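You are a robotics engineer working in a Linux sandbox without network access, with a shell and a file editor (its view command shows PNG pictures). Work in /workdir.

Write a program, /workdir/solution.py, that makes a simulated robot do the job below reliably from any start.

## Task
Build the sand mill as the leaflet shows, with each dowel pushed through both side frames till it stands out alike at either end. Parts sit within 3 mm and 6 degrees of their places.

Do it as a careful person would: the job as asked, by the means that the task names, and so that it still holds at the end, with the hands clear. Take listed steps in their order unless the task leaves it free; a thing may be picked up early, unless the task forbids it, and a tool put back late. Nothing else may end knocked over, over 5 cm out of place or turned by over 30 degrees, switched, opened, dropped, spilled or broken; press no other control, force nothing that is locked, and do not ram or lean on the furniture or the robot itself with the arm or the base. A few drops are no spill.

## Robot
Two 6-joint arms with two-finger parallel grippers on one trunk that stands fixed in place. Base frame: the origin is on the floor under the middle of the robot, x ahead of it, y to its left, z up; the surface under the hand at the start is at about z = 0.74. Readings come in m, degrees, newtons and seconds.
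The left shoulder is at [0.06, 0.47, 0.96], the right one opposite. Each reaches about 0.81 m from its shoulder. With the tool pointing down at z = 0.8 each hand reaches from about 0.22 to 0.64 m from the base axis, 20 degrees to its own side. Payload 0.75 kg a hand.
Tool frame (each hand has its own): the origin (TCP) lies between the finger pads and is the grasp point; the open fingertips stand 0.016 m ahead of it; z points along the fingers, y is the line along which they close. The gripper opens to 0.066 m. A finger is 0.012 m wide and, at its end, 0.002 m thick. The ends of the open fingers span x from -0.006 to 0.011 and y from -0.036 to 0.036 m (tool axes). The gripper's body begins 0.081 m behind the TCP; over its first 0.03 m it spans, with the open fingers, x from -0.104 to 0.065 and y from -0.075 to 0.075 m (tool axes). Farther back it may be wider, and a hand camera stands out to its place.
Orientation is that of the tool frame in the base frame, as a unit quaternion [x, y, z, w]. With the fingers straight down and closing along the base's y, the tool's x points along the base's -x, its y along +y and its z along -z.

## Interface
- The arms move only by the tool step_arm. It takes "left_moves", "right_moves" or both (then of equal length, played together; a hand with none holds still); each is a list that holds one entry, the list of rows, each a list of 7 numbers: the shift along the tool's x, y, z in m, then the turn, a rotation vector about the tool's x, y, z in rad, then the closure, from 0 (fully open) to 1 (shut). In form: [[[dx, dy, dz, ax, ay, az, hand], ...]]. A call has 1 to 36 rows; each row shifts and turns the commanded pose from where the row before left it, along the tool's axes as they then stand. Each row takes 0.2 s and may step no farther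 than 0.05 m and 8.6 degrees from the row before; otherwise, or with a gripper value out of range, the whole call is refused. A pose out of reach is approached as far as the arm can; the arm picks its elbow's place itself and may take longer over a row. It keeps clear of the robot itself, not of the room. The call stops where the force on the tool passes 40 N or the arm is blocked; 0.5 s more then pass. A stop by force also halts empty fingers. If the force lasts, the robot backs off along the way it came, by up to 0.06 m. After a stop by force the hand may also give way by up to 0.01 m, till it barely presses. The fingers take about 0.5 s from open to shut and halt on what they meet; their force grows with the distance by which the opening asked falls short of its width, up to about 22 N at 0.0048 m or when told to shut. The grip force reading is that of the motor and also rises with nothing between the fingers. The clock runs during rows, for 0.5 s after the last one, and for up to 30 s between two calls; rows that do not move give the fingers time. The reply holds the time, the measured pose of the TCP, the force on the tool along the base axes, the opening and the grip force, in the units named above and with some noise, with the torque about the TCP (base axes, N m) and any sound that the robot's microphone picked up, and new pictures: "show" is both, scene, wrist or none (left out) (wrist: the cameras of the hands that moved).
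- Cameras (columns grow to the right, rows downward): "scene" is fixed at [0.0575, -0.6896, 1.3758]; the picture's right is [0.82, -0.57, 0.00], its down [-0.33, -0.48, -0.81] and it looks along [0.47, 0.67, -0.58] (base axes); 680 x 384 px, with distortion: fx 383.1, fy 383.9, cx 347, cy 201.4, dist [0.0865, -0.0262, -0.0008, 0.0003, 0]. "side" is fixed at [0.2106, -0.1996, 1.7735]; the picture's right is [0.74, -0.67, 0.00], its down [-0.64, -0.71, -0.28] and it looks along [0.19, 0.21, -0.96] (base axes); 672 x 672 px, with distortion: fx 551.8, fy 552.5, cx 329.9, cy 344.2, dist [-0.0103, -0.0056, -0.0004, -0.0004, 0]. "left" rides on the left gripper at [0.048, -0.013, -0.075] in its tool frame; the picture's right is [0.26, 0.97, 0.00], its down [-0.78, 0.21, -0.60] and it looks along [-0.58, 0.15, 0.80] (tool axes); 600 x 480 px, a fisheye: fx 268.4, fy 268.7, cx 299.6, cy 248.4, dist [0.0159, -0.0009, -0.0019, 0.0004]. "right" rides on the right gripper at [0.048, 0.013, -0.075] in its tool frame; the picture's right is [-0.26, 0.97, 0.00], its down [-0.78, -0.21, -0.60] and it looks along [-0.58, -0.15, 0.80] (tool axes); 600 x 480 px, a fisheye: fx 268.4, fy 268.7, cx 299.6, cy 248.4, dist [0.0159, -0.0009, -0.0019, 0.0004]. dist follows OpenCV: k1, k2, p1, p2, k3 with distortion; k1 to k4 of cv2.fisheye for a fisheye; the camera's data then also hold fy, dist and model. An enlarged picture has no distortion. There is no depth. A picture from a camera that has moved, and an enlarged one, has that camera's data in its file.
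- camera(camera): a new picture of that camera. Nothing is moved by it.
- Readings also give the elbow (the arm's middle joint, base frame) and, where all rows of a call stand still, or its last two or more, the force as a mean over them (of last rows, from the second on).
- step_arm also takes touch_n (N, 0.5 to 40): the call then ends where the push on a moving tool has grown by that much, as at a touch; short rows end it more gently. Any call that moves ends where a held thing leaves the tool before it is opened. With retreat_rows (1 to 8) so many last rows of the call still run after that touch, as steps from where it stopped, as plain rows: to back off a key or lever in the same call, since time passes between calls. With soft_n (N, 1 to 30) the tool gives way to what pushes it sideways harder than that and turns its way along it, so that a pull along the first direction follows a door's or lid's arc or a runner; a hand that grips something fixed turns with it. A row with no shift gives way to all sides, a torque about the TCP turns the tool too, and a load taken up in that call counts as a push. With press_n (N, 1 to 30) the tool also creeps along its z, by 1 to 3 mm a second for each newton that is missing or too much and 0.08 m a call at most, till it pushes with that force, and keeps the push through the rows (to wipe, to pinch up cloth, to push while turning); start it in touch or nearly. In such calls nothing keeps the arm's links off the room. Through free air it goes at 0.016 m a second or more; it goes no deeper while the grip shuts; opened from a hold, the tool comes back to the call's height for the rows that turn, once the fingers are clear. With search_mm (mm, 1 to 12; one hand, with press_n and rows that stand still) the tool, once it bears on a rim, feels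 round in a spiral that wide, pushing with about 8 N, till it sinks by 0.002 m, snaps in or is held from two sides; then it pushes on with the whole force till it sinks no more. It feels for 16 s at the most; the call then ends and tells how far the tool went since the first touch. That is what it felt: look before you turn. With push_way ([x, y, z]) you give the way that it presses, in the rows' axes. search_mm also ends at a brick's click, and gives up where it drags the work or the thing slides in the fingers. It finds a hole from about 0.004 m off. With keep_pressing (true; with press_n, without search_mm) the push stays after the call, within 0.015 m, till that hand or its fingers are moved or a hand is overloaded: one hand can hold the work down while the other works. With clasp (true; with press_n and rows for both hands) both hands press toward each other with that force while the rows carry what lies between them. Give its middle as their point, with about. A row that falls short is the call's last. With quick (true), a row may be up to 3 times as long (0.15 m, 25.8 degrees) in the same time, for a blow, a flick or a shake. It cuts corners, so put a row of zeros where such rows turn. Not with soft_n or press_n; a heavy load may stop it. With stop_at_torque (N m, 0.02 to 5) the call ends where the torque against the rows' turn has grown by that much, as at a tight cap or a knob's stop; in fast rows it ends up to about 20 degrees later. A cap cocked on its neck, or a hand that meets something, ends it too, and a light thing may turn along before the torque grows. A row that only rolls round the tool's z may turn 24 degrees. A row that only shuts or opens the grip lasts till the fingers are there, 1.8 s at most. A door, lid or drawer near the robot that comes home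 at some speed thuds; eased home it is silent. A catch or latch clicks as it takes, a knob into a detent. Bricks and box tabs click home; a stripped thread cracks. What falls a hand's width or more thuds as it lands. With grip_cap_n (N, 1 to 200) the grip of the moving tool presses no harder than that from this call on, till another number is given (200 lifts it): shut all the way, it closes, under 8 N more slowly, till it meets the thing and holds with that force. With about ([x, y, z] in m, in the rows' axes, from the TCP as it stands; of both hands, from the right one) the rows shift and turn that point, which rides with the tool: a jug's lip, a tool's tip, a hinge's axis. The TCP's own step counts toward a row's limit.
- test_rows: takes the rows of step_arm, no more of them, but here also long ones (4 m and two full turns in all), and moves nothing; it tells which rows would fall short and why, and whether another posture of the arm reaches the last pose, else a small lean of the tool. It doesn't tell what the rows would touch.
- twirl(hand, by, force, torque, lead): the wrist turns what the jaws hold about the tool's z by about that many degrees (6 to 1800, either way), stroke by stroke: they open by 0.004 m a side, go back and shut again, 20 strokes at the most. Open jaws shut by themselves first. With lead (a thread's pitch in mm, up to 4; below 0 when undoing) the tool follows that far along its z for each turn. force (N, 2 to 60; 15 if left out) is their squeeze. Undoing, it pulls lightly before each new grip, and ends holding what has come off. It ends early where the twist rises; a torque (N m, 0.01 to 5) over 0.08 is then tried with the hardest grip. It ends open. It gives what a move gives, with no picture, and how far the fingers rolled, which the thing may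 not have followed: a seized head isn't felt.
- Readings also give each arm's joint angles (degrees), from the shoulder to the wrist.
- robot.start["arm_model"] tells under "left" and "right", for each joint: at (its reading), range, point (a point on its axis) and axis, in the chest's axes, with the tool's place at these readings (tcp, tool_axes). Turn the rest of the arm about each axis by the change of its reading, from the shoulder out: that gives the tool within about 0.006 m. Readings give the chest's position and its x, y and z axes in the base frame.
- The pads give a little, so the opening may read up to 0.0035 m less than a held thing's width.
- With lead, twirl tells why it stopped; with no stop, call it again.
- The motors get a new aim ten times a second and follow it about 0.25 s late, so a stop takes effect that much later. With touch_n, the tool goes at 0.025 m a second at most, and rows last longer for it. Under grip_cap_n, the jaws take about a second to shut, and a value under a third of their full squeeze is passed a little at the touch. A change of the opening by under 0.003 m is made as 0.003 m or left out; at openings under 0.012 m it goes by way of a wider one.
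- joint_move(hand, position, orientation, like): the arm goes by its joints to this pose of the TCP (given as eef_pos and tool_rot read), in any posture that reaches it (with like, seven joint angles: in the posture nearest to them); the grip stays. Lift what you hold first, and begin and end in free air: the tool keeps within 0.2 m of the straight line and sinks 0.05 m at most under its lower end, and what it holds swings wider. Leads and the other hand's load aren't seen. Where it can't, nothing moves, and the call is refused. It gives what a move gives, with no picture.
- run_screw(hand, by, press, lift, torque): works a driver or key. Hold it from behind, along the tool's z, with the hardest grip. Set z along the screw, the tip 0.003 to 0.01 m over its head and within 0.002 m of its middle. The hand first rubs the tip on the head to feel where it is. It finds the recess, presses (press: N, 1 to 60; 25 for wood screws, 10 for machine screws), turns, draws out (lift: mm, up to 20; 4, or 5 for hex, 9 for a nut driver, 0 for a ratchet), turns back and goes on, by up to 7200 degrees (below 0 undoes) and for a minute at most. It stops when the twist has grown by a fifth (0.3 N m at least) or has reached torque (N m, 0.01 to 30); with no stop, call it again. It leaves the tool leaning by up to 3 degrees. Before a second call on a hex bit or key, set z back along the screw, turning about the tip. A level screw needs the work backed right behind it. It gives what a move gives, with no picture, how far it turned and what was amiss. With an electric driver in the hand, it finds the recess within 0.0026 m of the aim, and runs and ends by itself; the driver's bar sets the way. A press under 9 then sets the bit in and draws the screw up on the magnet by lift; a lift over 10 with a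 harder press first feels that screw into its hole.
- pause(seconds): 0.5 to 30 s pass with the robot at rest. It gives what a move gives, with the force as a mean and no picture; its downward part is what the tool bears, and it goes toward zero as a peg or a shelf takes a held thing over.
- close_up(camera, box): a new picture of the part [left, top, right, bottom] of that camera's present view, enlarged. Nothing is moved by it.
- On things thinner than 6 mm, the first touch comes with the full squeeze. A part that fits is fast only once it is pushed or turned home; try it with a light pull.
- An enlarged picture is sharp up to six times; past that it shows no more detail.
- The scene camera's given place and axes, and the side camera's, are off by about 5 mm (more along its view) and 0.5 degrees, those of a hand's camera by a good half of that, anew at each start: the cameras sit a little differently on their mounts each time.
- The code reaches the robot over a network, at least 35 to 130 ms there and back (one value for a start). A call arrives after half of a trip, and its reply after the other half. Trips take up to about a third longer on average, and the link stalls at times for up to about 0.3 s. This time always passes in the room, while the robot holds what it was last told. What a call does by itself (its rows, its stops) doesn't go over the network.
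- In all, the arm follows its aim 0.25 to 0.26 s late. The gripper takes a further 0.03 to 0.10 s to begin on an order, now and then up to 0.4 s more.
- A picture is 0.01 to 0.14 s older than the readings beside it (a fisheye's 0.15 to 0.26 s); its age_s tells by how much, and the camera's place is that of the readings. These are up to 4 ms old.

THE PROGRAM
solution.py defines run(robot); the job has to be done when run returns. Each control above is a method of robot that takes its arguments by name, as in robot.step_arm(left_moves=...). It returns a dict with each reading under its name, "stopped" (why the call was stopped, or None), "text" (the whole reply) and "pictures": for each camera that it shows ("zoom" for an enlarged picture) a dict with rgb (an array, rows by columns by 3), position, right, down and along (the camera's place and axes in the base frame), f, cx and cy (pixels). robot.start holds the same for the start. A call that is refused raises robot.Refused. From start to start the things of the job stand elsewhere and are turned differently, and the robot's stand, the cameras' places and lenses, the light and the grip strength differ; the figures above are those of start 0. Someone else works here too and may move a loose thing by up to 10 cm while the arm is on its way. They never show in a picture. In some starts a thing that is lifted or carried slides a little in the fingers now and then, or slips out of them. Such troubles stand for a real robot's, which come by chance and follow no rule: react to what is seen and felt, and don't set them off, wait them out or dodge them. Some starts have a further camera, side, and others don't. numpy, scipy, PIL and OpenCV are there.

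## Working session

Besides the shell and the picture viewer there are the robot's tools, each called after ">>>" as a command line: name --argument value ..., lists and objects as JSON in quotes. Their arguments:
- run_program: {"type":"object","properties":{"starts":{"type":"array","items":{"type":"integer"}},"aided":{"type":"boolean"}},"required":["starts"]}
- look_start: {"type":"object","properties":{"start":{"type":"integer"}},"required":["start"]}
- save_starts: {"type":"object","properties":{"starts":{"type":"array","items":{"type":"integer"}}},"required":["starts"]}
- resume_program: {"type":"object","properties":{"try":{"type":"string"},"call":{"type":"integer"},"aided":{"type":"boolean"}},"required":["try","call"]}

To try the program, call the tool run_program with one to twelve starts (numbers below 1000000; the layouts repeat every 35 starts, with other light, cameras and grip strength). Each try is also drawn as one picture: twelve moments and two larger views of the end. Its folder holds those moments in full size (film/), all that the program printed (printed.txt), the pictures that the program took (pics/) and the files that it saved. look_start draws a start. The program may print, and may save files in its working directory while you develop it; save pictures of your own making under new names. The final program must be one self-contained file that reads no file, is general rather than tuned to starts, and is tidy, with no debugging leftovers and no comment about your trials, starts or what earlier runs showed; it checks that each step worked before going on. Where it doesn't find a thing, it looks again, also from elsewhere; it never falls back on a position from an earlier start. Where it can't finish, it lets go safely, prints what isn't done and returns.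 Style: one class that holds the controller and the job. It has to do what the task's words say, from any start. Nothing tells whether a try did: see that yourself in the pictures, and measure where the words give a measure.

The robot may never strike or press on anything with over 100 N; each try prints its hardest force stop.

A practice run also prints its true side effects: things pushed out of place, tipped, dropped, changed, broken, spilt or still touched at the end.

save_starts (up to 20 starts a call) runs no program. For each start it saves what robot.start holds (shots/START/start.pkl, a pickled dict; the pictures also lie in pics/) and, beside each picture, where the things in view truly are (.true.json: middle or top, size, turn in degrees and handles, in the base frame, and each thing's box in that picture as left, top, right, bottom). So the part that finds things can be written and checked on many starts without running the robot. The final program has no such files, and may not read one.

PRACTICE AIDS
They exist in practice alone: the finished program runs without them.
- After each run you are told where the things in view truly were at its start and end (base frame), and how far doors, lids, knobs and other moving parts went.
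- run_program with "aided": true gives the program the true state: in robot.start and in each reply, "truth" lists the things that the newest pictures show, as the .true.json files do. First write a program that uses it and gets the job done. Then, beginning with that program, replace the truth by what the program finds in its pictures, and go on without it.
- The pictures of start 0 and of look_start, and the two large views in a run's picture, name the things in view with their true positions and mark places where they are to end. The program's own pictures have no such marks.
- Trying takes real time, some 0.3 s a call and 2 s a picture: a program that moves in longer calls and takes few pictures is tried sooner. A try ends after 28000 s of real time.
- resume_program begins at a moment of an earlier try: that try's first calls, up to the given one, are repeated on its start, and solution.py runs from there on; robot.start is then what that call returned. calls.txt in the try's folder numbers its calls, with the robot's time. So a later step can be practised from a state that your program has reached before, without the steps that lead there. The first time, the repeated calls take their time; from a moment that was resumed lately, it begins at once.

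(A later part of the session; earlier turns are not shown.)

```bash
cd /workdir && cat src/k_run.py; sed -n 1,330p src/i_job.py
```

```text
    def assemble(self):
        """Does the steps of the leaflet that are still to do."""
        if self.missing(*HOLDS):
            self.survey()
        if not (self.fitted or self.dowels and np.allclose(self.site, self.place("base"), atol=0.03)):
            self.empty_hands(but="base")
            self.place_base()
            back = inv(self.place("base"))
            self.frames = sorted(NAMES["frame"], key=lambda name: self.place(name)[0, 3])
            self.dowels = sorted(NAMES["dowel"], key=lambda name: norm((back @ self.place(name))[:3, 3]))
            self.first_side = np.sign((back @ self.place(self.frames[0]))[1, 3])

        def on(part, x=0, y=0, z=0):
            return lambda: self.place(part) @ shift(x, y, z)

        steps = [(self.seat, "tray", on("base", z=-12), 12, ["base"], "base"),
                 (self.seat, self.frames[0], on("base", y=25 * self.first_side), 11, ["base"], "base"),
                 (self.seat, self.frames[1], on("base", y=-25 * self.first_side), 11, ["base"], "base"),
                 (self.axle, self.dowels[0], "low axle", "yellow"),
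                 (self.axle, self.dowels[1], "high axle", "red"),
                 (self.seat, "deck", lambda: self.across_frames(0, 140), 27, self.frames, "base"),
                 (self.pin, self.dowels[2], "low pin"),
                 (self.pin, self.dowels[3], "high pin"),
                 (self.seat, "hopper", on("deck", -14, 0, -6), 12, ["deck"], "deck"),
                 (self.seat, "sieve", on("hopper", z=37), 7, ["deck", "hopper"], "hopper")]
        for step, name, *details in steps:
            if name not in self.fitted:
                step(name, *details)
        self.check_seat("hopper", "sieve")

    # ------------------------------------------------------------ setbacks

    def withdraw(self, hand):
        """Takes a hand out of a narrow place, the way that it came."""
        name = self.held(hand)
        if name in self.fitted and name in self.dowels and self.depth(name, 1) < 2:
            wheel = dict(zip(self.dowels, WHEELS)).get(name)
            if wheel not in self.fitted or self.parent[wheel] in HANDS and self.depth(name, 0) < 22:
                self.pull_out(hand)
        if name in self.fitted:
            return self.let_go(hand, "base", 30 if name in self.dowels else 110)
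        if name is None:
            if self.closure[hand] == 1:
                self.set_opening(hand, self.opening[hand] + SLACK, 3)
            way = -self.place(hand)[:3, 2]
        elif name in self.dowels and self.gaps(hand, self.q[hand], boxes_of([(SITE, self.place("base"))])) < -0.04:
            way = -self.place(name)[:3, 1]
        else:
            way = Z
        tools = pose(np.arange(0, 0.121, 0.01)[:, None] * way) @ self.place(hand)
        q = self.joints(hand, tools)
        reach = np.isfinite(q).all(1).cumprod().sum()
        gaps = self.gaps(hand, q[:reach], self.obstacles(hand)).clip(max=0.015)
        if gaps.argmax():
            self.line(hand, tools[gaps.argmax()], 0.15, False)

    def empty_hands(self, but=None):
        """Sets down what the hands hold: properly if that can be done, else just as it is."""
        for hand in HANDS:
            name = self.held(hand)
            try:
                if name not in (None, but):
                    self.put_aside(name, self.holder if name in WHEELS else None)
            except Setback:
                if self.dropped(hand) or self.parent[name] not in HANDS:
                    raise
                self.lay_down(self.parent[name])
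                self.find(name)

    def dropped(self, hand):
        """Whether the part that a hand should hold is gone."""
        return bool(self.held(hand)) and self.opening[hand] < min(self.gripped[hand] / 3, 2)

    def recover(self, suspects, again):
        """After a setback: frees the hands, and finds out where everything is."""
        self.adrift, self.firm = {*HANDS}, {}
        self.take(self.robot.pause(seconds=1.0))
        self.lost.update(name for name in suspects if name in self.kind and self.parent[name] not in HANDS)
        for hand in filter(self.dropped, HANDS):
            name = self.held(hand)
            self.attach(name, "base" if name in self.fitted else None)
            self.loosen(name, self.jolt(name))
            if name not in self.fitted:
                self.local[name][2, 3] = TABLE_TOP
                self.lost.add(name)
        for hand in sorted(HANDS, key=lambda hand: self.held(hand) not in self.dowels):
            self.withdraw(hand)
        for hand in HANDS:
            name = self.held(hand)
            if name in suspects:
                self.loosen(name, self.jolt(name))
                if not self.held(OTHER[hand]) and self.watch(OTHER[hand], self.place(name)[:3, 3], [name]):
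                    self.look(OTHER[hand], name)
                again |= self.look(hand, name)[0] is False
        if self.fitted:
            self.jostled(2, 2)
        off, dowel = self.worst_dowel()
        if off > 23:
            self.loosen(dowel, spread(3, 6))
            self.thread(dowel)
        self.find_lost()
        if again or off > 3 or abs(self.worst_lean()) > 2:
            self.empty_hands()
        if not self.missing(*HOLDS) and not any(map(self.held, HANDS)):
            self.review()
            self.settle()

    def find_lost(self):
        while self.lost:
            name = min(self.lost)
            self.find(name)
            self.lost.discard(name)

    def build(self):
        """Builds the mill, and takes the work up again after setbacks. True if it is done."""
        setbacks = []
        while sum(done == len(self.fitted) for done, _ in setbacks) < 8 and len(setbacks) < 25:
            try:
                if setbacks:
                    self.recover(setbacks[-1][1][1:], setbacks.count(setbacks[-1]) > 1)
                self.assemble()
                return True
            except Failure as error:
                print("Giving up:", error)
                break
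            except Exception as error:
                setbacks.append((len(self.fitted), error.args if isinstance(error, Setback) else (repr(error),)))
                print("Setback:", setbacks[-1][1][0])
                say('SETBACK',error.args,[f.name for f in traceback.extract_tb(error.__traceback__)][1:],'' if isinstance(error,Setback) else 'BUG '+traceback.format_exc())
        return False

    def finish(self):
        """Sets down what the hands still hold, and takes them out of the way. What fails is tried once more."""
        self.firm = {}
        for step in (*(partial(self.withdraw, hand) for hand in HANDS), self.empty_hands,
                     *(partial(self.step_aside, hand) for hand in HANDS)):
            for _ in range(2):
                try:
                    step()
                    break
                except Exception as error:
                    print("While clearing away:", error)

    def run(self):
        done = self.build()
        self.finish()
        if done:
            print("The sand mill is built.")
        else:
            parts = [name for kind in HOLDS for name in NAMES.get(kind, [kind]) if name not in ("base", *self.fitted)]
            print("Not done:", "fitting the " + ", ".join(parts) if parts else "the last check of the mill")


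def run(robot):
    SandMill(robot).run()

    # ------------------------------------------------------------ the job

    def across_frames(self, x, z):
        """The pose midway between the frames at a place of their outline, its y leading through both."""
        a, b = (apply(self.place(name), np.array([x, 0, z]) * MM) for name in self.frames)
        base = self.place("base")[:3, :3]
        y = unit(a - b) * np.sign((a - b) @ base[:, 1])
        ahead = unit(np.cross(y, base[:, 2]))
        return pose((a + b) / 2, np.column_stack([ahead, y, np.cross(ahead, y)]))

    def turn_costs(self, hand, goal, away):
        """The turns that leave the held part as it is, and how hard it is to set it in each."""
        name = self.held(hand)
        turns, short = symmetries(self.kind[name], 5), shift(y=-SHORT * (name in self.dowels))
        tools = self.bring(hand, goal @ turns @ short)
        cost = self.efforts(hand, tools, self.opening[hand] + 1, self.scatter(hand, tools), self.obstacles(but=[name]), away)
        if np.isinf(cost.min()):
            self.hold[hand] = None
            raise Setback(f"the {name} lies badly in the fingers")
        order = np.argsort(cost)[:np.isfinite(cost).sum()]
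        return turns[order], cost[order]

    def offset(self, name, goal, way):
        """How far the part's leading end is beside its line into the goal, and how far it has to go."""
        points = SHAPES[self.kind[name]]["points"]
        ahead = points @ goal[:3, :3].T @ way
        points = points[ahead > ahead.max() - 13 * MM]
        rest = apply(goal, points) - apply(self.place(name), points)
        return norm(rest - np.outer(rest @ way, way)).max() / MM, (rest @ way).max() / MM

    def bring(self, hand, goal):
        """The pose of the tool at which the held part is at the goal."""
        return goal @ inv(self.local[self.held(hand)])

    def jostled(self, mm=0.7, lean=0.3):
        """Allows for the mill having given way to a touch: it slides, and its frames lean in their slots."""
        self.loosen("base", spread((mm, mm, 0.05), (0.03, 0.03, 0.4 * mm)))
        together, coupled = np.zeros(len(self.cover)), self.parent["deck"] == "base"
        for name in self.kind:
            if self.parent[name] == "base" and name != "tray":
                slide = adjoint(inv(self.local[name])) @ np.r_[-Y * self.local[name][2, 3] * DEG, 0, 0, 0]
                together[self.block[name]] = own = (LEANING if name in self.frames else slide) * lean
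                self.loosen(name, spread(0.1, 0.05) * (name not in self.frames) + np.outer(own, own) * (0.02 if coupled else 0.5))
        self.cover += np.outer(together, together)

    def line_up(self, hand, goal, way, distance, mates, mouth=None):
        """Brings the held part in line with the goal, that many millimetres before it, as both cameras see it."""
        name = self.held(hand)
        for _ in range(4):
            self.line(hand, self.bring(hand, pose(-distance * MM * way) @ goal()), 0.3)
            self.loosen(name, self.slip(name, 0.5, 1))
            before = self.offset(name, goal(), way)[0]
            mate, *_, part = zip(*(self.look(eye, *mates, name, at=mouth) for eye in (OTHER[hand], hand)))
            if not any(part):
                raise Setback(f"the {name} has slipped", name)
            if False in mate and not any(mate):
                raise Setback(f"the {mates[0]} isn't where it was", mates[0])
            say('   lined up',before,self.offset(name, goal(), way))
            if self.offset(name, goal(), way)[0] < 1.5:
                return

    def advance(self, hand, goal, depth, way=-Z):
        """Moves the held part that way to the goal; False if it is stopped. Around the mouth, which lies so many
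        millimetres before the goal, it goes in small steps, and it enters only in line."""
        name, stalls, waits = self.held(hand), 0, 0
        aside, left = self.offset(name, goal(), way)
        least = left
        while left > 1.2 and stalls < 3:
            wait = depth - 1 < left < depth + 6 and aside > 1.0 and waits < 6
            step = max(0, left - 14, min(left - 3, depth + 3) if left > depth - 4 else 0)
            to_go = max(left, depth + 2) if wait else step - 2 * stalls
            self.line(hand, self.bring(hand, pose(-to_go * MM * way) @ goal()), 0.12, to_go > depth - 2 and not stalls)
            aside, left = self.offset(name, goal(), way)
            waits, stalls, least = waits + wait, 0 if wait or least - left > 1 else stalls + 1, min(least, left)
            say('   advance %.1f -> %.1f aside %.1f'%(to_go,left,aside),self.reply[hand+'_ft_force'])
        return left < 3

    def mill(self):
        """The parts that a dowel is measured against."""
        return ["base", *(name for name in (*self.frames, "deck") if name in self.fitted)]

    def aligned(self, name, goal):
        """The goal for a round part, turned about its axis as the part is."""
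        return goal @ nearest(symmetries(self.kind[name], 1), inv(goal) @ self.place(name))

    def to_go(self, dowel):
        """How many millimetres a dowel that has entered its hole is short of its place."""
        return -(inv(self.fitted[dowel]()) @ self.place(dowel))[1, 3] / MM

    def thread(self, dowel):
        """Takes in that a dowel's axis leads through the holes that it has passed."""
        for y in (-25, 25):
            hole = (inv(self.place(dowel)) @ self.fitted[dowel]() @ shift(y=y))[:3, 3]
            if abs(hole[1]) < 45 * MM:
                self.assume((adjoint(pose(-hole)) @ self.rates(dowel, "base"))[[0, 2]], hole[::2], 0.3 * MM)

    def track(self, hand):
        """Measures the held dowel and the mill, either of which may have given way."""
        name = self.held(hand)
        self.jostled(0.7, 1.2)
        self.loosen(name, self.slip(name, 0.5, 2))
        for eye in (OTHER[hand], hand):
            self.look(eye, *self.mill(), name)

    def leading(self, hand, goal):
        """The tool's pose in the goal's axes at which the held dowel lies there."""
        return inv(goal) @ self.bring(hand, self.aligned(self.held(hand), goal))

    def twist(self, hand, goal, lead, step):
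        """Turns the held dowel to and fro about its axis while the hand goes on by so many millimetres.
        Pushed without turning, a dowel wedges itself in its hole."""
        share, boxes = np.linspace(0, 1, 13)[1:], self.obstacles(hand, [*self.frames, *WHEELS])
        along = (inv(goal) @ self.place(hand) @ inv(lead))[1, 3] / MM + step * (0.3 + 0.7 * share)
        for swing in SWINGS:
            tools = goal @ shift(y=along) @ about(1, swing * np.sin(2 * np.pi * share)) @ lead
            q = self.joints(hand, tools)
            if np.isfinite(strain(q)).all() and np.abs(np.diff(q, axis=0)).max() < 10 * DEG:
                gaps = self.gaps(hand, q, boxes, self.opening[hand])
                if gaps.min() > min(4 * MM, gaps[-1] - 2 * MM):
                    break
        say('   twist',swing,'%.1f'%step)
        self.play(hand, tools, np.sign(step) * goal[:3, 1])

    def course(self, goal, slope):
        """The line along which a dowel is led to its goal: a little high, since the frames lift easily, and downhill
        by so many degrees, since a frame that leans with the push then clamps it less."""
        hole, turn = apply(goal, -25 * MM * Y), exp(np.r_[0, 0, 0, slope * DEG * np.cross(Z, goal[:3, 1])])
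        return pose(hole + (0.3 + 0.35 * abs(slope)) * MM * Z) @ turn @ pose(-hole) @ goal

    def enter(self, hand, goal, slope=0):
        """Brings the held dowel's tip into the hole of the nearer frame."""
        name, way = self.held(hand), goal()[:3, 1]

        def course():
            return self.course(goal(), slope)

        for _ in range(5):
            self.adrift.add(hand)
            self.surplus.clear()
            self.line_up(hand, course, way, 81, self.mill(), apply(goal(), -0.028 * Y))
            self.advance(hand, lambda: course() @ shift(y=-75.5), 0.5, way)
            self.twist(hand, course(), self.leading(hand, course()), self.offset(name, course(), way)[1] - 71)
            self.track(hand)
            aside, left = self.offset(name, goal(), way)
            say('   ENTERED',aside,left,np.round([self.lean(f) for f in self.frames],1),mmdeg(self.place('base'))[[0,1,5]])
            if aside < 2.5 and left < 73.5:
                self.fitted[name] = goal
                return
        raise Setback(f"the {name} doesn't find its hole")

    def centre(self, hand, goal, slope):
        """Holds a wheel on its dowel's course, its hub close behind the nearer frame: leaning with the push, that
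        frame would clamp the dowel."""
        wheel, way = self.held(hand), goal()[:3, 1]
        self.loosen(wheel, self.slip(wheel, 0.2, 1))
        self.look(hand, *self.mill(), wheel)
        along = (self.place("base") - goal())[:3, 3] @ way - HUB_REACH * MM
        place = pose(along * way + 0.2 * MM * Z) @ self.aligned(wheel, self.course(goal(), slope))
        for tolerance in np.arange(0.6, 1.2, 0.05):
            off = np.abs((place - self.place(wheel))[:3, 3] @ self.place("base")[:3, :3] * [1, 0.7, 1]).max()
            if off < tolerance * MM and self.resting[hand] is not None:
                break
            self.line(hand, self.bring(hand, place), 0.12, wheel not in self.fitted, True)
        post = inv(self.place("base")) @ pose((place - self.place(wheel))[:3, 3]) @ self.place(hand)
        say('   centred',round(tolerance,2),mmdeg(inv(self.place("base"))@self.place(wheel)@inv(place)@pose(place[:3,3],self.place("base")[:3,:3]))[3:],(self.place(wheel)-place)[:3,3]@self.place("base")[:3,:3]/MM)
        return post

    def depth(self, dowel, frame):
        """How many millimetres a dowel's tip has come into the nearer (0) or the farther (1) frame."""
        goal = self.fitted[dowel]()
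        middles = sorted((inv(goal) @ self.place(name) @ shift(z=(inv(self.place(name)) @ goal)[2, 3] / MM))[1, 3] for name in self.frames)
        return 51 - self.to_go(dowel) - middles[frame] / MM

    def feed(self, hand, left, enough, slope=0):
        """Twists the held dowel on, or back, for as many millimetres as are left; False if it doesn't get there.
        Where it lags, it backs off before it can drag the mill along, and the hands aim anew."""
        name, other, origin = self.held(hand), OTHER[hand], self.place("base")
        goal, wheel = self.fitted[name], self.held(other)
        lead, least, stalls, lags = self.leading(hand, goal()), abs(left()), 0, 0
        while stalls < 15 and norm((self.place("base") - origin)[:3, 3]) < 45 * MM:
            if lags == 3:
                self.surplus.clear()
                self.twist(hand, self.course(goal(), slope), lead, -3 * np.sign(left()))
                self.surplus.clear()
                if wheel:
                    del self.firm[other]
                self.adrift.update({*HANDS} - {*self.firm})
                self.track(hand)
                lead, lags = self.leading(hand, goal()), 0
            if wheel and other not in self.firm:
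                self.stand_firm(other, self.centre(other, goal, slope))
            before, step = left(), np.sign(left()) * min(1.15 * abs(left()), 3 if lags else 4.5)
            self.twist(hand, self.course(goal(), slope), lead, step)
            self.track(hand)
            fed(self,hand,stalls,lags,left())
            if wheel and (inv(self.place(name)) @ self.place(wheel))[1, 3] < 63 * MM:
                self.fitted[wheel] = goal
            if abs(left()) < enough + 0.3 * min(stalls, 3):
                return True
            lags = lags + 1 if (before - left()) * step < 0.45 * step ** 2 else 0
            stalls, least = (0, abs(left())) if abs(left()) < least - 1.5 else (stalls + 1, least)
        return False

    def pull_out(self, hand):
        """Twists the held dowel back out of the nearer frame."""
        name = self.held(hand)
        self.surplus.clear()
        self.feed(hand, lambda: -6 - self.depth(name, 0), 2.5, SLOPE_OUT)
        if self.depth(name, 0) < 0:
            del self.fitted[name]
            self.fitted.pop(self.held(OTHER[hand]), None)

    def seat(self, name, target, depth, mates, parent, force=4):
        """Sets a part straight down into its place, which it enters by that many millimetres."""
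        away = (depth + 20) * MM * Z
        self.empty_hands(but=name)
        hand = self.fetch(name, self.worth(name, target()[None], away))
        turn = self.turn_costs(hand, target(), away)[0][0]
        tools = self.bring(hand, shift(z=[0, depth + 20]) @ target() @ turn)
        self.clear_for(hand, tools, None)
        self.go(hand, self.joints(hand, tools[1]))
        self.check_hold(hand)
        self.watch(OTHER[hand], apply(target(), SHAPES[self.kind[name]]["points"].mean(0) / 2), [name, *mates],
                   hand_shapes(hand, tools[0], self.opening[hand] + SLACK))
        if self.look(OTHER[hand], *mates, name, close=True)[0] is False:
            raise Setback(f"the {mates[0]} isn't where it was", mates[0])
        for _ in range(3):
            self.line_up(hand, lambda: target() @ turn, -Z, depth + 6, mates)
            if self.advance(hand, lambda: target() @ turn, depth):
                self.press(hand, -force * Z)
            self.jostled()
            self.loosen(name, self.slip(name, 2, 1.5))
            for eye in (hand, OTHER[hand]):
                self.look(eye, *mates, name)
            if self.offset(name, target() @ turn, -Z)[1] < 3:
                break
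            self.line(hand, shift(z=8) @ self.place(hand), 0.15, False)
        else:
            self.hold[hand] = None
            raise Setback(f"the {name} didn't go in")
        self.let_go(hand, parent, steady=target() @ turn if name in self.frames else None)
        self.fitted[name] = target
        self.jostled(0.7, 1.5)
        self.look(OTHER[hand], *mates, name, close=True)
        self.check_seat(name)
        if name in self.frames:
            lean = exp(-self.lean(name) * LEANING)
            self.add(name, "base", inv(self.place("base")) @ target() @ lean, spread(0.15, 0.08) + np.outer(LEANING, LEANING))
        self.settle()

    def check_seat(self, *names):
        """Makes sure that these parts sit in their places; one that doesn't seem to is measured again from close by."""
        def amiss():
            off = inv(self.fitted[name]()) @ self.place(name)
            return norm(off[:3, 3]) > 2.8 * MM or off[2, 2] < np.cos(5 * DEG)

        self.examine(*names)
        for name in names:
            if amiss():
                self.loosen(name, self.jolt(name))
                self.inspect(name)
            if amiss():
                del self.fitted[name]
                raise Setback(f"the {name} doesn't sit in its place")

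    def first_hold(self, name, target, away, hands):
        value = self.worth(name, target @ shift(y=[-SHORT, SHORT] if name in self.dowels else [0]), away, hands)
        return {hand: np.where(np.arange(len(value[hand])) == 0, value[hand], np.inf) for hand in HANDS}

    def take_up(self, dowel, wheel, target):
        """Gets a dowel ready beside the mill, and then a wheel into the other hand."""
        holder, pusher, along = self.holder, OTHER[self.holder], 0.1 * target()[:3, 1]
        self.empty_hands(but=dowel)
        if self.parent[dowel] not in HANDS:
            self.review()
        self.clear_site()
        if not self.at_hand(wheel, holder):
            self.put_aside(wheel, holder)
        self.fetch(dowel, self.first_hold(dowel, target(), along, [pusher]))
        roll = self.turn_costs(pusher, target(), along)[0][0]
        self.go(pusher, self.joints(pusher, self.bring(pusher, target() @ roll @ shift(y=-110))))
        self.check_hold(pusher)
        self.fetch(wheel, self.first_hold(wheel, target(), 0.06 * Z, [holder]))
        if not self.held(pusher):
            raise Setback(f"the {wheel} wheel is hard to get at")

    def pair(self, target):
        """The turns for the held wheel and the held dowel at which the two hands have the most room."""
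        holder, pusher = self.holder, OTHER[self.holder]
        rolls, roll_costs = self.turn_costs(pusher, target, 0.1 * target[:3, 1])
        pushing = self.joints(pusher, self.bring(pusher, target @ rolls @ shift(y=-20)))
        roll_costs = roll_costs + 0.3 * np.abs(pushing - self.q[pusher]).max(1)
        best = (np.inf,)
        for turn, cost in zip(*self.turn_costs(holder, target, 0.06 * Z)):
            shapes = [s for tool in self.bring(holder, shift(z=[0, 40]) @ target @ turn) for s in hand_shapes(holder, tool, 52)]
            total = cost + roll_costs + 3 * np.maximum(1 - self.gaps(pusher, pushing, boxes_of(shapes), 11) / 0.04, 0) ** 2
            if total.min() < best[0]:
                best = (total.min(), turn, rolls[total.argmin()])
        return best[1:]

    def axle(self, dowel, hole, wheel):
        """Holds a wheel between the frames and pushes a dowel through all three."""
        def target():
            return self.across_frames(*HOLES[hole])

        holder, pusher = self.holder, OTHER[self.holder]
        if (self.held(holder), self.hold.get(holder), self.held(pusher), self.hold.get(pusher)) != (wheel, 0, dowel, 0):
            self.take_up(dowel, wheel, target)
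        turn, roll = self.pair(target())
        way = (target() @ roll)[:3, 1]

        def goal():
            return target() @ roll

        def waiting():
            return pose(-MM * way) @ target() @ turn

        self.go(pusher, self.joints(pusher, self.bring(pusher, goal() @ shift(y=-110))))
        self.check_hold(pusher)
        self.go(holder, self.joints(holder, self.bring(holder, self.across_frames(0, 165) @ turn)))
        self.check_hold(holder)
        self.go(pusher, self.joints(pusher, self.bring(pusher, goal() @ shift(y=-110))), False)
        self.look(holder, *self.mill())
        if abs(self.worst_lean()) > 2:
            raise Setback("the frames lean")
        self.line_up(holder, waiting, -Z, 62, self.mill())
        self.advance(holder, lambda: shift(z=26) @ waiting(), 14)
        self.line(pusher, self.bring(pusher, goal() @ shift(y=-88)), 0.3)
        self.loosen(wheel, self.slip(wheel, 1, 2))
```

```bash
cd /workdir && sed -n 330,600p src/i_job.py; cat dev/dry.py
```

```text
        self.loosen(wheel, self.slip(wheel, 1, 2))
        for eye in (pusher, holder):
            self.look(eye, *self.mill(), wheel, at=self.place(wheel)[:3, 3])
        if not self.advance(holder, waiting, 40):
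            raise Setback(f"the {wheel} wheel didn't go in")
        self.centre(holder, goal, SLOPE_IN)
        self.enter(pusher, goal, SLOPE_IN)
        self.push_home(pusher)
        self.settle()

    def sweep(self, hand, way, length):
        """The room that a hand needs to go on that way for so many millimetres, twisting what it holds."""
        axes = self.place(self.held(hand) or hand)
        swings = axes @ about(1, [-SWINGS[0], SWINGS[0]] if self.held(hand) else [0]) @ inv(axes)
        return [shape for share, swing in product((0.5, 1), swings)
                for shape in hand_shapes(hand, pose(share * length * MM * way) @ swing @ self.place(hand), 24)]

    def push_home(self, hand):
        """Twists the held dowel through both frames; above the deck, the fingertips push it the last bit.
        A wheel is held till the dowel lies in both frames: let go sooner, it would cock and clamp the dowel."""
        name, other = self.held(hand), OTHER[hand]
        way, short = self.fitted[name]()[:3, 1], SHORT * ("deck" in self.fitted)
        if self.held(other):
            if not self.feed(hand, lambda: 6.5 - self.depth(name, 1), 2, SLOPE_IN):
                raise Setback(f"the {name} doesn't go through")
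            self.let_go(other, "base", 110)
            self.brace(other, way, name, self.sweep(hand, way, self.to_go(name)))
            self.track(hand)
        if not self.feed(hand, lambda: self.to_go(name) - short, 0.7):
            raise Setback(f"the {name} doesn't go home")
        status(self)
        self.let_go(hand, "base", 25)
        self.jostled(0.7, 1)
        self.loosen(name, spread((0.3, 1.5, 0.3), 0.5))
        if short:
            self.nudge(name, [hand], braced=True)
        else:
            self.unbrace(other, way)

    def resume(self, dowel):
        """Takes hold again of a dowel that is only part of the way in, and pushes it home."""
        target, left = self.fitted[dowel], abs(self.to_go(dowel))
        turns = symmetries("dowel", 5)
        turns = turns[turns[:, 1, 1] * self.to_go(dowel) > 0]
        way, tools = (target() @ turns[0])[:3, 1], target() @ turns @ PUSHING
        costs = {hand: self.efforts(hand, tools, 10, 0, self.obstacles(but=[dowel]), left * MM * way) for hand in HANDS}
        hand = min(HANDS, key=lambda h: costs[h].min())
        if np.isinf(costs[hand].min()):
            raise Setback(f"the end of the {dowel} is out of reach")
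        roll = turns[costs[hand].argmin()]
        turn = nearest(symmetries("dowel", 5), inv(self.place(dowel)) @ target() @ roll)
        self.grip(hand, dowel, 0, turn @ HOLDS["dowel"]["tool"][0])
        self.fitted[dowel] = lambda: target() @ roll
        self.line(hand, self.bring(hand, self.aligned(dowel, target() @ roll @ shift(y=-left))), 0.12, False)
        wheel = dict(zip(self.dowels, WHEELS)).get(dowel)
        if wheel is None or self.depth(dowel, 1) > 3 and wheel in self.fitted:
            self.brace(OTHER[hand], way, dowel, self.sweep(hand, way, left))
        elif wheel in self.fitted:
            self.catch(OTHER[hand], wheel, target(), self.sweep(hand, way, left - 18))
        else:
            self.pull_out(hand)
            raise Setback(f"the {dowel} has missed its wheel")
        self.track(hand)
        self.push_home(hand)

    def catch(self, hand, wheel, target, keep_clear):
        """Takes hold again of a wheel that hangs on its dowel."""
        self.add(wheel, "base", inv(self.place("base")) @ self.aligned(wheel, target), spread((1, 2, 1), (2, 15, 2)))
        grasps = symmetries(wheel, 5) @ HOLDS[wheel]["tool"][0]
        tools, boxes = self.place(wheel) @ grasps, self.obstacles(but=[wheel], more=keep_clear)
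        costs = self.efforts(hand, tools, 38, self.scatter(hand, tools), boxes, 0.06 * Z)
        if np.isinf(costs.min()):
            raise Setback(f"the {wheel} wheel is hard to get at")
        tool = tools[costs.argmin()]
        above = self.joints(hand, tool @ shift(z=-np.arange(110, 59, -10)))
        self.set_opening(hand, FULL_OPENING)
        self.go(hand, above[np.isfinite(strain(above)).argmax()], False)
        self.look(hand, *self.mill(), wheel, at=target[:3, 3])
        self.grip(hand, wheel, 0, nearest(grasps, inv(self.place(wheel)) @ tool))

    def lean(self, frame):
        return (inv(self.place("base")) @ self.place(frame))[1, 2] / DEG

    def worst_lean(self):
        return max(map(self.lean, self.frames), key=abs) if {*NAMES["frame"]} <= {*self.fitted} else 0

    def worst_dowel(self):
        """How many millimetres the dowel is off its place that is the farthest off, and its name."""
        return max(((abs(self.to_go(name)), name) for name in self.dowels if name in self.fitted), default=(0, None))

    def vagueness(self, name):
        """How far, in millimetres, a fitted part's ends may be from where they are thought to be in the mill."""
        kind = self.kind[name]
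        scale = np.repeat([1, norm(SHAPES[kind]["points"]).max()], 3)
        if HOLDS[kind]["axis"] is not None:
            scale[3 + HOLDS[kind]["axis"]] = 0
        return np.sqrt((np.diag(self.doubt(name, "base")) * scale ** 2).max()) / MM

    def examine(self, *names):
        """Measures fitted parts against the base, from new places as long as one of them is in doubt."""
        for hand in HANDS:
            self.look(hand, "base", *names)
        for hand in HANDS * 2 + (None,):
            for name in {*names} & {*self.dowels}:
                self.thread(name)
            vague = [name for name in names if self.vagueness(name) > 0.8]
            say('   vague',[(n,round(self.vagueness(n),2)) for n in names])
            if not vague:
                return
            if hand is None:
                raise Setback(f"the {vague[0]} isn't where it was put", vague[0])
            self.watch(hand, apply(self.place(vague[0]), SHAPES[self.kind[vague[0]]]["points"]).mean(0), ["base", *vague])
            self.look(hand, "base", *names, close=True)

    def brace_plan(self, hand, way, watched=None, keep_clear=()):
        """The cost, the tool's pose on the base, and the opening with which a hand would brace the mill."""
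        base = self.place("base")
        tools, openings, cost = BRACES["deck" in self.fitted]
        tools = about(2, 180 * (way @ base[:3, 1] < 0)) @ tools
        beside = self.beside(way) @ base @ tools
        cost = self.efforts(hand, beside, openings - SLACK, cost, self.obstacles(more=keep_clear), 0 * Z)
        cost += 0.3 * np.nan_to_num(np.abs(self.joints(hand, beside) - self.q[hand]).max(1))
        for k in np.flatnonzero(np.isfinite(cost)) if watched else ():
            gap = self.gaps(hand, self.joints(hand, beside[k]), boxes_of(keep_clear), openings[k])
            cost[k] += 4 * max(1 - gap / 0.04, 0) ** 2 - 0.4 * self.insight(hand, beside[k], watched)
        return cost.min(), tools[cost.argmin()], openings[cost.argmin()]

    def beside(self, way):
        """The shift that takes bracing fingers clear of frames which lean that way."""
        lean = max(self.lean(name) * np.sign(way @ self.place("base")[:3, 1]) for name in self.frames)
        return pose((5 * MM + 0.16 * DEG * (lean if "deck" in self.fitted else max(lean, 0))) * way)

    def brace(self, hand, way, watched=None, keep_clear=(), beyond=0):
        """Stands the frames upright and holds them against a push that way: leaning, they would clamp a dowel.
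        Frames that a dowel keeps splayed come parallel if they are pushed some millimetres beyond, to their stops."""
        cost, tool, opening = self.brace_plan(hand, way, watched, keep_clear)
        if np.isinf(cost):
            raise Setback(f"the {hand} hand can't steady the frames")
        if not watched:
            self.clear_for(hand, self.place("base") @ tool @ shift(z=[0, -45]), opening)
        self.set_opening(hand, opening)
        self.go(hand, self.joints(hand, self.beside(way) @ self.place("base") @ tool @ shift(z=-45)), not watched)
        self.look(hand, *self.mill())
        for back in (18, 0):
            self.line(hand, self.beside(way) @ self.place("base") @ tool @ shift(z=-back), 0.3)
        if beyond:
            self.line(hand, pose(-beyond * MM * way) @ self.place("base") @ tool, 0.1, False)
        self.line(hand, self.place("base") @ tool, 0.1, False)
        self.stand_firm(hand, tool)
        self.surplus.pop(hand, None)
        self.jostled(0.4, 2.5)
        for name in self.frames:
            change = self.lean(name) + beyond / 2.6 * np.sign(way @ self.place("base")[:3, 1])
            if change * way @ self.place("base")[:3, 1] > 0:
                self.assume(self.rates(name, "base")[3:4], [change * DEG], DEG)
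        self.look(hand, *self.mill())
        say('   braced',mmdeg(inv(self.place("base") @ tool)@self.place(hand)),'lean',[round(self.lean(f),1) for f in self.frames])

    def unbrace(self, hand, way):
        self.line(hand, pose(4 * MM * way) @ self.place(hand) @ shift(z=-3), 0.15)
        self.draw_back(hand, 45)
        self.jostled(0.3, 1.5)

    def nudge(self, dowel, hands=HANDS, braced=False):
        """Pushes a dowel by its end, with shut fingertips, till it stands out alike; False if it doesn't give."""
        target, sign = self.fitted[dowel], np.sign(self.to_go(dowel))
        way, turns = sign * target()[:3, 1], symmetries("dowel", 5)
        tips = (turns[turns[:, 1, 1] * sign > 0, None] @ FINGERTIPS).reshape(-1, 4, 4)

        def tool(to_go, tip):
            return pose(-to_go * MM * way) @ target() @ tip

        def left():
            return sign * self.to_go(dowel)

        costs = {hand: self.efforts(hand, tool(0, tips), -SLACK, 0, self.obstacles(but=[dowel]), (left() + 15) * MM * way)
                 + np.nan_to_num(np.abs(self.joints(hand, tool(0, tips)) - self.q[hand]).max(1)) * (4 if braced else 0.3)
                 for hand in hands}
        hand = min(hands, key=lambda h: costs[h].min())
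        if np.isinf(costs[hand].min()):
            raise Setback(f"the end of the {dowel} is out of reach")
        tip, mates = tips[costs[hand].argmin()], ["base", *self.frames, dowel]
        self.set_opening(hand, 0)
        self.go(hand, self.joints(hand, tool(left() + 15, tip)), not braced)
        if not braced:
            self.brace(OTHER[hand], way, dowel, self.sweep(hand, way, left() + 15))
        for eye in (OTHER[hand], hand):
            self.look(eye, *mates, at=apply(self.place(dowel), np.zeros(3)) if eye != hand else None)
        self.trim(hand, tool(left() + 4, tip), 1.0)
        lefts = []
        for _ in range(10):
            lefts.append(left())
            say('   nudge left',left(),mmdeg(inv(tool(left(),tip))@self.place(hand)),'lean',[round(self.lean(f),1) for f in self.frames],self.reply[hand+'_ft_force'])
            if left() < 0.7 or len(lefts) > 4 and lefts[-5] - left() < 1:
                break
            self.line(hand, tool(max(left() - 8, 0.25 * left() - 0.5), tip), 0.1, False)
            pushed = max((self.place(hand) - tool(left(), tip))[:3, 3] @ way, 0)
            self.local[dowel] = inv(self.place("base")) @ pose(pushed * way) @ self.place(dowel)
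            self.jostled(0.4, 0.7)
            self.loosen(dowel, spread((0.2, 1, 0.2), 0.2))
            for eye in (OTHER[hand], hand):
                self.look(eye, *mates)
        self.line(hand, tool(20, tip), 0.3)
        self.unbrace(OTHER[hand], way)
        return left() < 1.5

    def inspect(self, name):
        """Measures a fitted part from close by, with each camera."""
        for hand in HANDS:
            self.watch(hand, apply(self.place(name), SHAPES[self.kind[name]]["points"].mean(0)), ["base", name])
            self.look(hand, *dict.fromkeys([*self.mill(), name]), close=True)
            if name in self.dowels:
                self.thread(name)

    def gauge(self, dowel):
        """Measures anew how many millimetres a dowel is off its place."""
        self.loosen(dowel, spread((0.2, 2, 0.2), 0.2))
        self.inspect(dowel)
        return abs(self.to_go(dowel))

    def settle(self):
        """Sees to it that the frames stand upright and the dowels stand out alike."""
        stuck = set()
        for attempt in range(10):
            self.examine(*(name for name in self.fitted if name in (*self.frames, *self.dowels, "deck")))
            status(self)
            off, dowel = self.worst_dowel()
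            allowed = 2.0 if "hopper" in self.fitted or attempt > 4 else 1.4
            if off > 23 or off > 4 and attempt % 4 == 3 or off > 2 and dowel in stuck:
                stuck.discard(dowel)
                self.resume(dowel)
            elif abs(self.worst_lean()) > (0.9 if "deck" in self.fitted and attempt < 3 else 1.3):
                way = np.sign(self.worst_lean()) * self.place("base")[:3, 1]
                hand = min(HANDS, key=lambda h: self.brace_plan(h, way)[0])
                splayed = dowel and np.ptp([self.lean(name) for name in self.frames]) > 1.5 and attempt % 3 == 1
                self.brace(hand, way, beyond=8 if splayed and "deck" not in self.fitted else 0)
                self.unbrace(hand, way)
            elif off < allowed:
                return
            elif self.gauge(dowel) > allowed and not self.nudge(dowel):
                stuck.add(dowel)
        raise Setback("the mill doesn't come straight")

    def pin(self, dowel, hole):
        """Pushes a dowel through the tabs above the deck."""
        def target():
            return self.across_frames(*HOLES[hole])

        self.empty_hands(but=dowel)
        self.clear_site()
        _, hand, way, _ = self.push_plan(self.place("base"), hole, HANDS, self.obstacles(but=[dowel]))
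        if hand is None:
            raise Setback(f"there is no room to push the {dowel} in")
        self.fetch(dowel, self.first_hold(dowel, target(), 0.1 * way, [hand]))
        rolls, costs = self.turn_costs(hand, target(), 0.1 * way)
        roll = rolls[np.argmin(costs + 10 * ((target() @ rolls)[:, :3, 1] @ way < 0))]
        tools = self.bring(hand, target() @ roll @ shift(y=[0, -50, -100]))
        self.clear_for(hand, tools, None)
        self.go(hand, self.joints(hand, tools[2]))
        self.check_hold(hand)
        way = (target() @ roll)[:3, 1]
        self.brace(OTHER[hand], way, "deck", self.sweep(hand, way, 100))
        self.enter(hand, lambda: target() @ roll)
        self.push_home(hand)
        self.settle()
"""dry.py LAYOUT.. : the whole job with perfect arms and eyes; env DROP=p drops loads at random"""
import os,sys,traceback,collections
LINES=[]
def say(*a): LINES.append(' '.join(map(str,a)))
exec(open('/workdir/dev/lib.py').read())
np.set_printoptions(precision=1,suppress=True)
def status(m): pass
def fed(*a): pass
DROP=float(os.environ.get('DROP',0))
class Robot(FakeRobot):
    class Refused(Exception): pass
    def pause(s,seconds): return None
class Dry(SandMill):
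    def init(m,s):
        m.N=collections.Counter();m.rng=np.random.default_rng(s);m.notes=[];m.width={};n={};m.truth={}
        P=true_parts(layout_things(s%35));kinds=[k for k,_ in P]
        if 'rack' not in kinds:
            F=[T for k,T in P if k=='frame'];P.append(('rack',pose(np.r_[(F[0]+F[1])[:2,3]/2,.74],F[0][:3,:3])))
        if 'prop' not in kinds: P.append(('prop',dict(P)['deck']@shift(z=-12)))
        for kind,T in P:
            n[kind]=n.get(kind,0)+1
            if kind=='red': kind=WHEELS[(n[kind]+s)%2]
            m.add(kind+(f' {n[kind]}' if kind in NAMES else ''),None,T,spread(.5,.5),kind)
        pts=np.vstack([apply(m.place(k),SHAPES[m.kind[k]]['points']) for k in m.kind])
        x0=min(.25,pts[:,0].min()-.015);y0=min(-.58,pts[:,1].min()-.03);y1=max(.58,pts[:,1].max()+.03)
        m.table=ConvexHull([(x,y) for x in(x0,.95) for y in(y0,y1)]).equations;m.surveyed=True
        m.add('leaflet',None,shift(pts[:,0].max()/MM+30,m.rng.uniform(-100,100),750),spread(1,1),'leaflet')
        m.reply={h+k:0 for h in HANDS for k in('_ft_force',)}
        for h in HANDS: m.put(h,PARKED[h])
        if s>=35:
            for h in HANDS: m.local[h+' stand']=m.local[h+' stand']@exp(m.rng.normal(0,1,6)*np.r_[[5*MM]*2,3*MM,[.3*DEG]*3])
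            m.dice=np.random.default_rng(s)
        if os.environ.get('DECK'):
            x,y,w=eval(os.environ['DECK']);m.local['deck']=shift(x,y,751.5)@about(2,w);m.local['prop']=m.local['deck']@shift(z=-12)
    def put(m,h,q): m.q[h]=q;m.local[h+' arm']=forward(q)
    def take(m,reply):
        if not hasattr(m,'N'): SandMill.take(m,reply)
    def tick(m,t):
        m.N['t']+=t
        for h in HANDS:
            if m.held(h): m.N['laden']+=t
    def follow(m,hand,path,speed=1.,free=True,stay=False):
        m.firm.pop(hand,None);path=np.vstack([m.q[hand],path]);t=pace(path,speed)[-1]*.2+1.4;m.tick(t);name=m.held(hand)
        if name:
            m.N['risk']+=m.load_risk(hand,path).mean()*t
            c=apply(m.tool(hand,path)@m.local[name],SHAPES[m.kind[name]]['points'].mean(0))
            if not within(m.table,c,0).all(): m.notes.append('off:'+name)
            if t>1.9 and m.rng.random()<DROP and m.N['drops']<5 and 'travel' in [f.name for f in traceback.extract_stack()]:
                k=m.rng.integers(len(path));m.put(hand,path[k]);m.drop(hand,name,c[k])
        m.put(hand,path[-1]);m.resting[hand]=path[-1]
    def drop(m,hand,name,c):
        kind=m.kind[name];ways=RESTING[kind][kind in('frame','deck','dowel'):];ways=ways[:1 if kind=='base' else None]
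        i=m.rng.integers(len(ways));m.N['drops']+=1;m.notes.append(f'DROP {name}/{i}')
        for k in range(500):
            T=pose(np.r_[c[:2]+m.rng.normal(0,.02+k*.001,2),TABLE_TOP])@about(2,m.rng.uniform(0,360))@ways[i][0];P=apply(T,SHAPES[kind]['points'])
            if box_gaps(P,boxes_of(m.things([name]))).min()>.004 and within(m.table,P,.01).all(): break
        m.truth[name]=T;say('dropped at',name,mmdeg(T),T[2,:3]);m.opening[hand]=0;raise Setback('the arm stopped: left')
    def find(m,name):
        m.tick(20);m.local[name]=m.truth.pop(name,m.local[name])
    def play(m,h,T,w): m.put(h,m.joints(h,T[-1]))
    def set_opening(m,hand,opening,rows=2):
        m.tick(.7+.2*rows);m.firm.pop(hand,None)
        if opening is not None:
            m.closure[hand]=float(np.clip(1-opening/66,0,1));m.opening[hand]=max(min(opening,66),m.width.get(hand,0)-1 if sys._getframe(1).f_code.co_name=='grip' else 0)
    def grip(m,hand,name,hold,*a):
        m.width[hand]=HOLDS[m.kind[name]]['width'][hold];say('grip',hand,name,hold);m.N['grips']+=1
        if HOLDS[m.kind[name]]['cost'][hold]>=2: m.notes.append(f'{name}#{hold}')
        if m.parent[name] in HANDS: m.notes.append(f'>{name[:2]}{m.place(name)[2,3]/MM-740:.0f}')
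        SandMill.grip(m,hand,name,hold,*a)
    def put_aside(m,name,taker=None): m.notes.append('aside:'+name);SandMill.put_aside(m,name,taker)
    def move(m,name,*a):
        if name=='base': m.notes.append('BASE')
        SandMill.move(m,name,*a);m.local[name][2,3]+=.001
    def enter(m,h,g,*a):
        SandMill.enter(m,h,g,*a);m.notes.append(f'e{m.q[OTHER[h]][2]/DEG:.0f}/{m.q[h][2]/DEG:.0f}')
    def stand_firm(m,h,T): m.firm[h]=T
    def press(m,*a): pass
    def look(m,hand,*names,**k): m.tick(.3);return [True]*len(names)
    def vagueness(m,name): return 0
    def jostled(m,*a): pass
    def loosen(m,*a): pass
    def learn(m,*a): pass
    def let_go(m,hand,parent,*a,**k):
        name=m.held(hand);SandMill.let_go(m,hand,parent,*a,**k)
        if parent and m.kind[name] not in('dowel',*WHEELS):
            off=log(m.local[name]);m.local[name]=exp(off)
def one(s):
    LINES.clear();t=time.process_time();m=Dry(Robot(pickle.load(open(f'/workdir/shots/{s%35}/start.pkl','rb'))));m.init(s)
    g=globals();g['print']=lambda *a:m.notes.append('!!'+' '.join(map(str,a))[9:]+f'@{len(m.fitted)}')
    try: done=m.build();m.finish()
    except Exception as e: done=traceback.format_exc()[-500:]
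    del g['print'];open(f'/workdir/tmp/dry_{s}.txt','w').write('\n'.join(LINES))
    notes=[n.replace('the ','') for k,n in enumerate(m.notes) if not k or (n!=m.notes[k-1] and (n[0]!='!' or n not in m.notes[:k]))][:22]
    return f"{s} {'ok' if done is True else done} {m.holder and m.holder[0]} {mmdeg(m.place('base'))[[0,1,5]].round().astype(int)} t{m.N['t']:.0f} laden{m.N['laden']:.0f} risk{m.N['risk']:.0f} cpu{time.process_time()-t:.0f} "+' '.join(notes)
if __name__=='__main__':
    from multiprocessing import Pool
    S=[int(a) for a in sys.argv[1:]] or range(35)
    with Pool(2) as p:
        for r in p.imap(one,S): print(r,flush=True)
```

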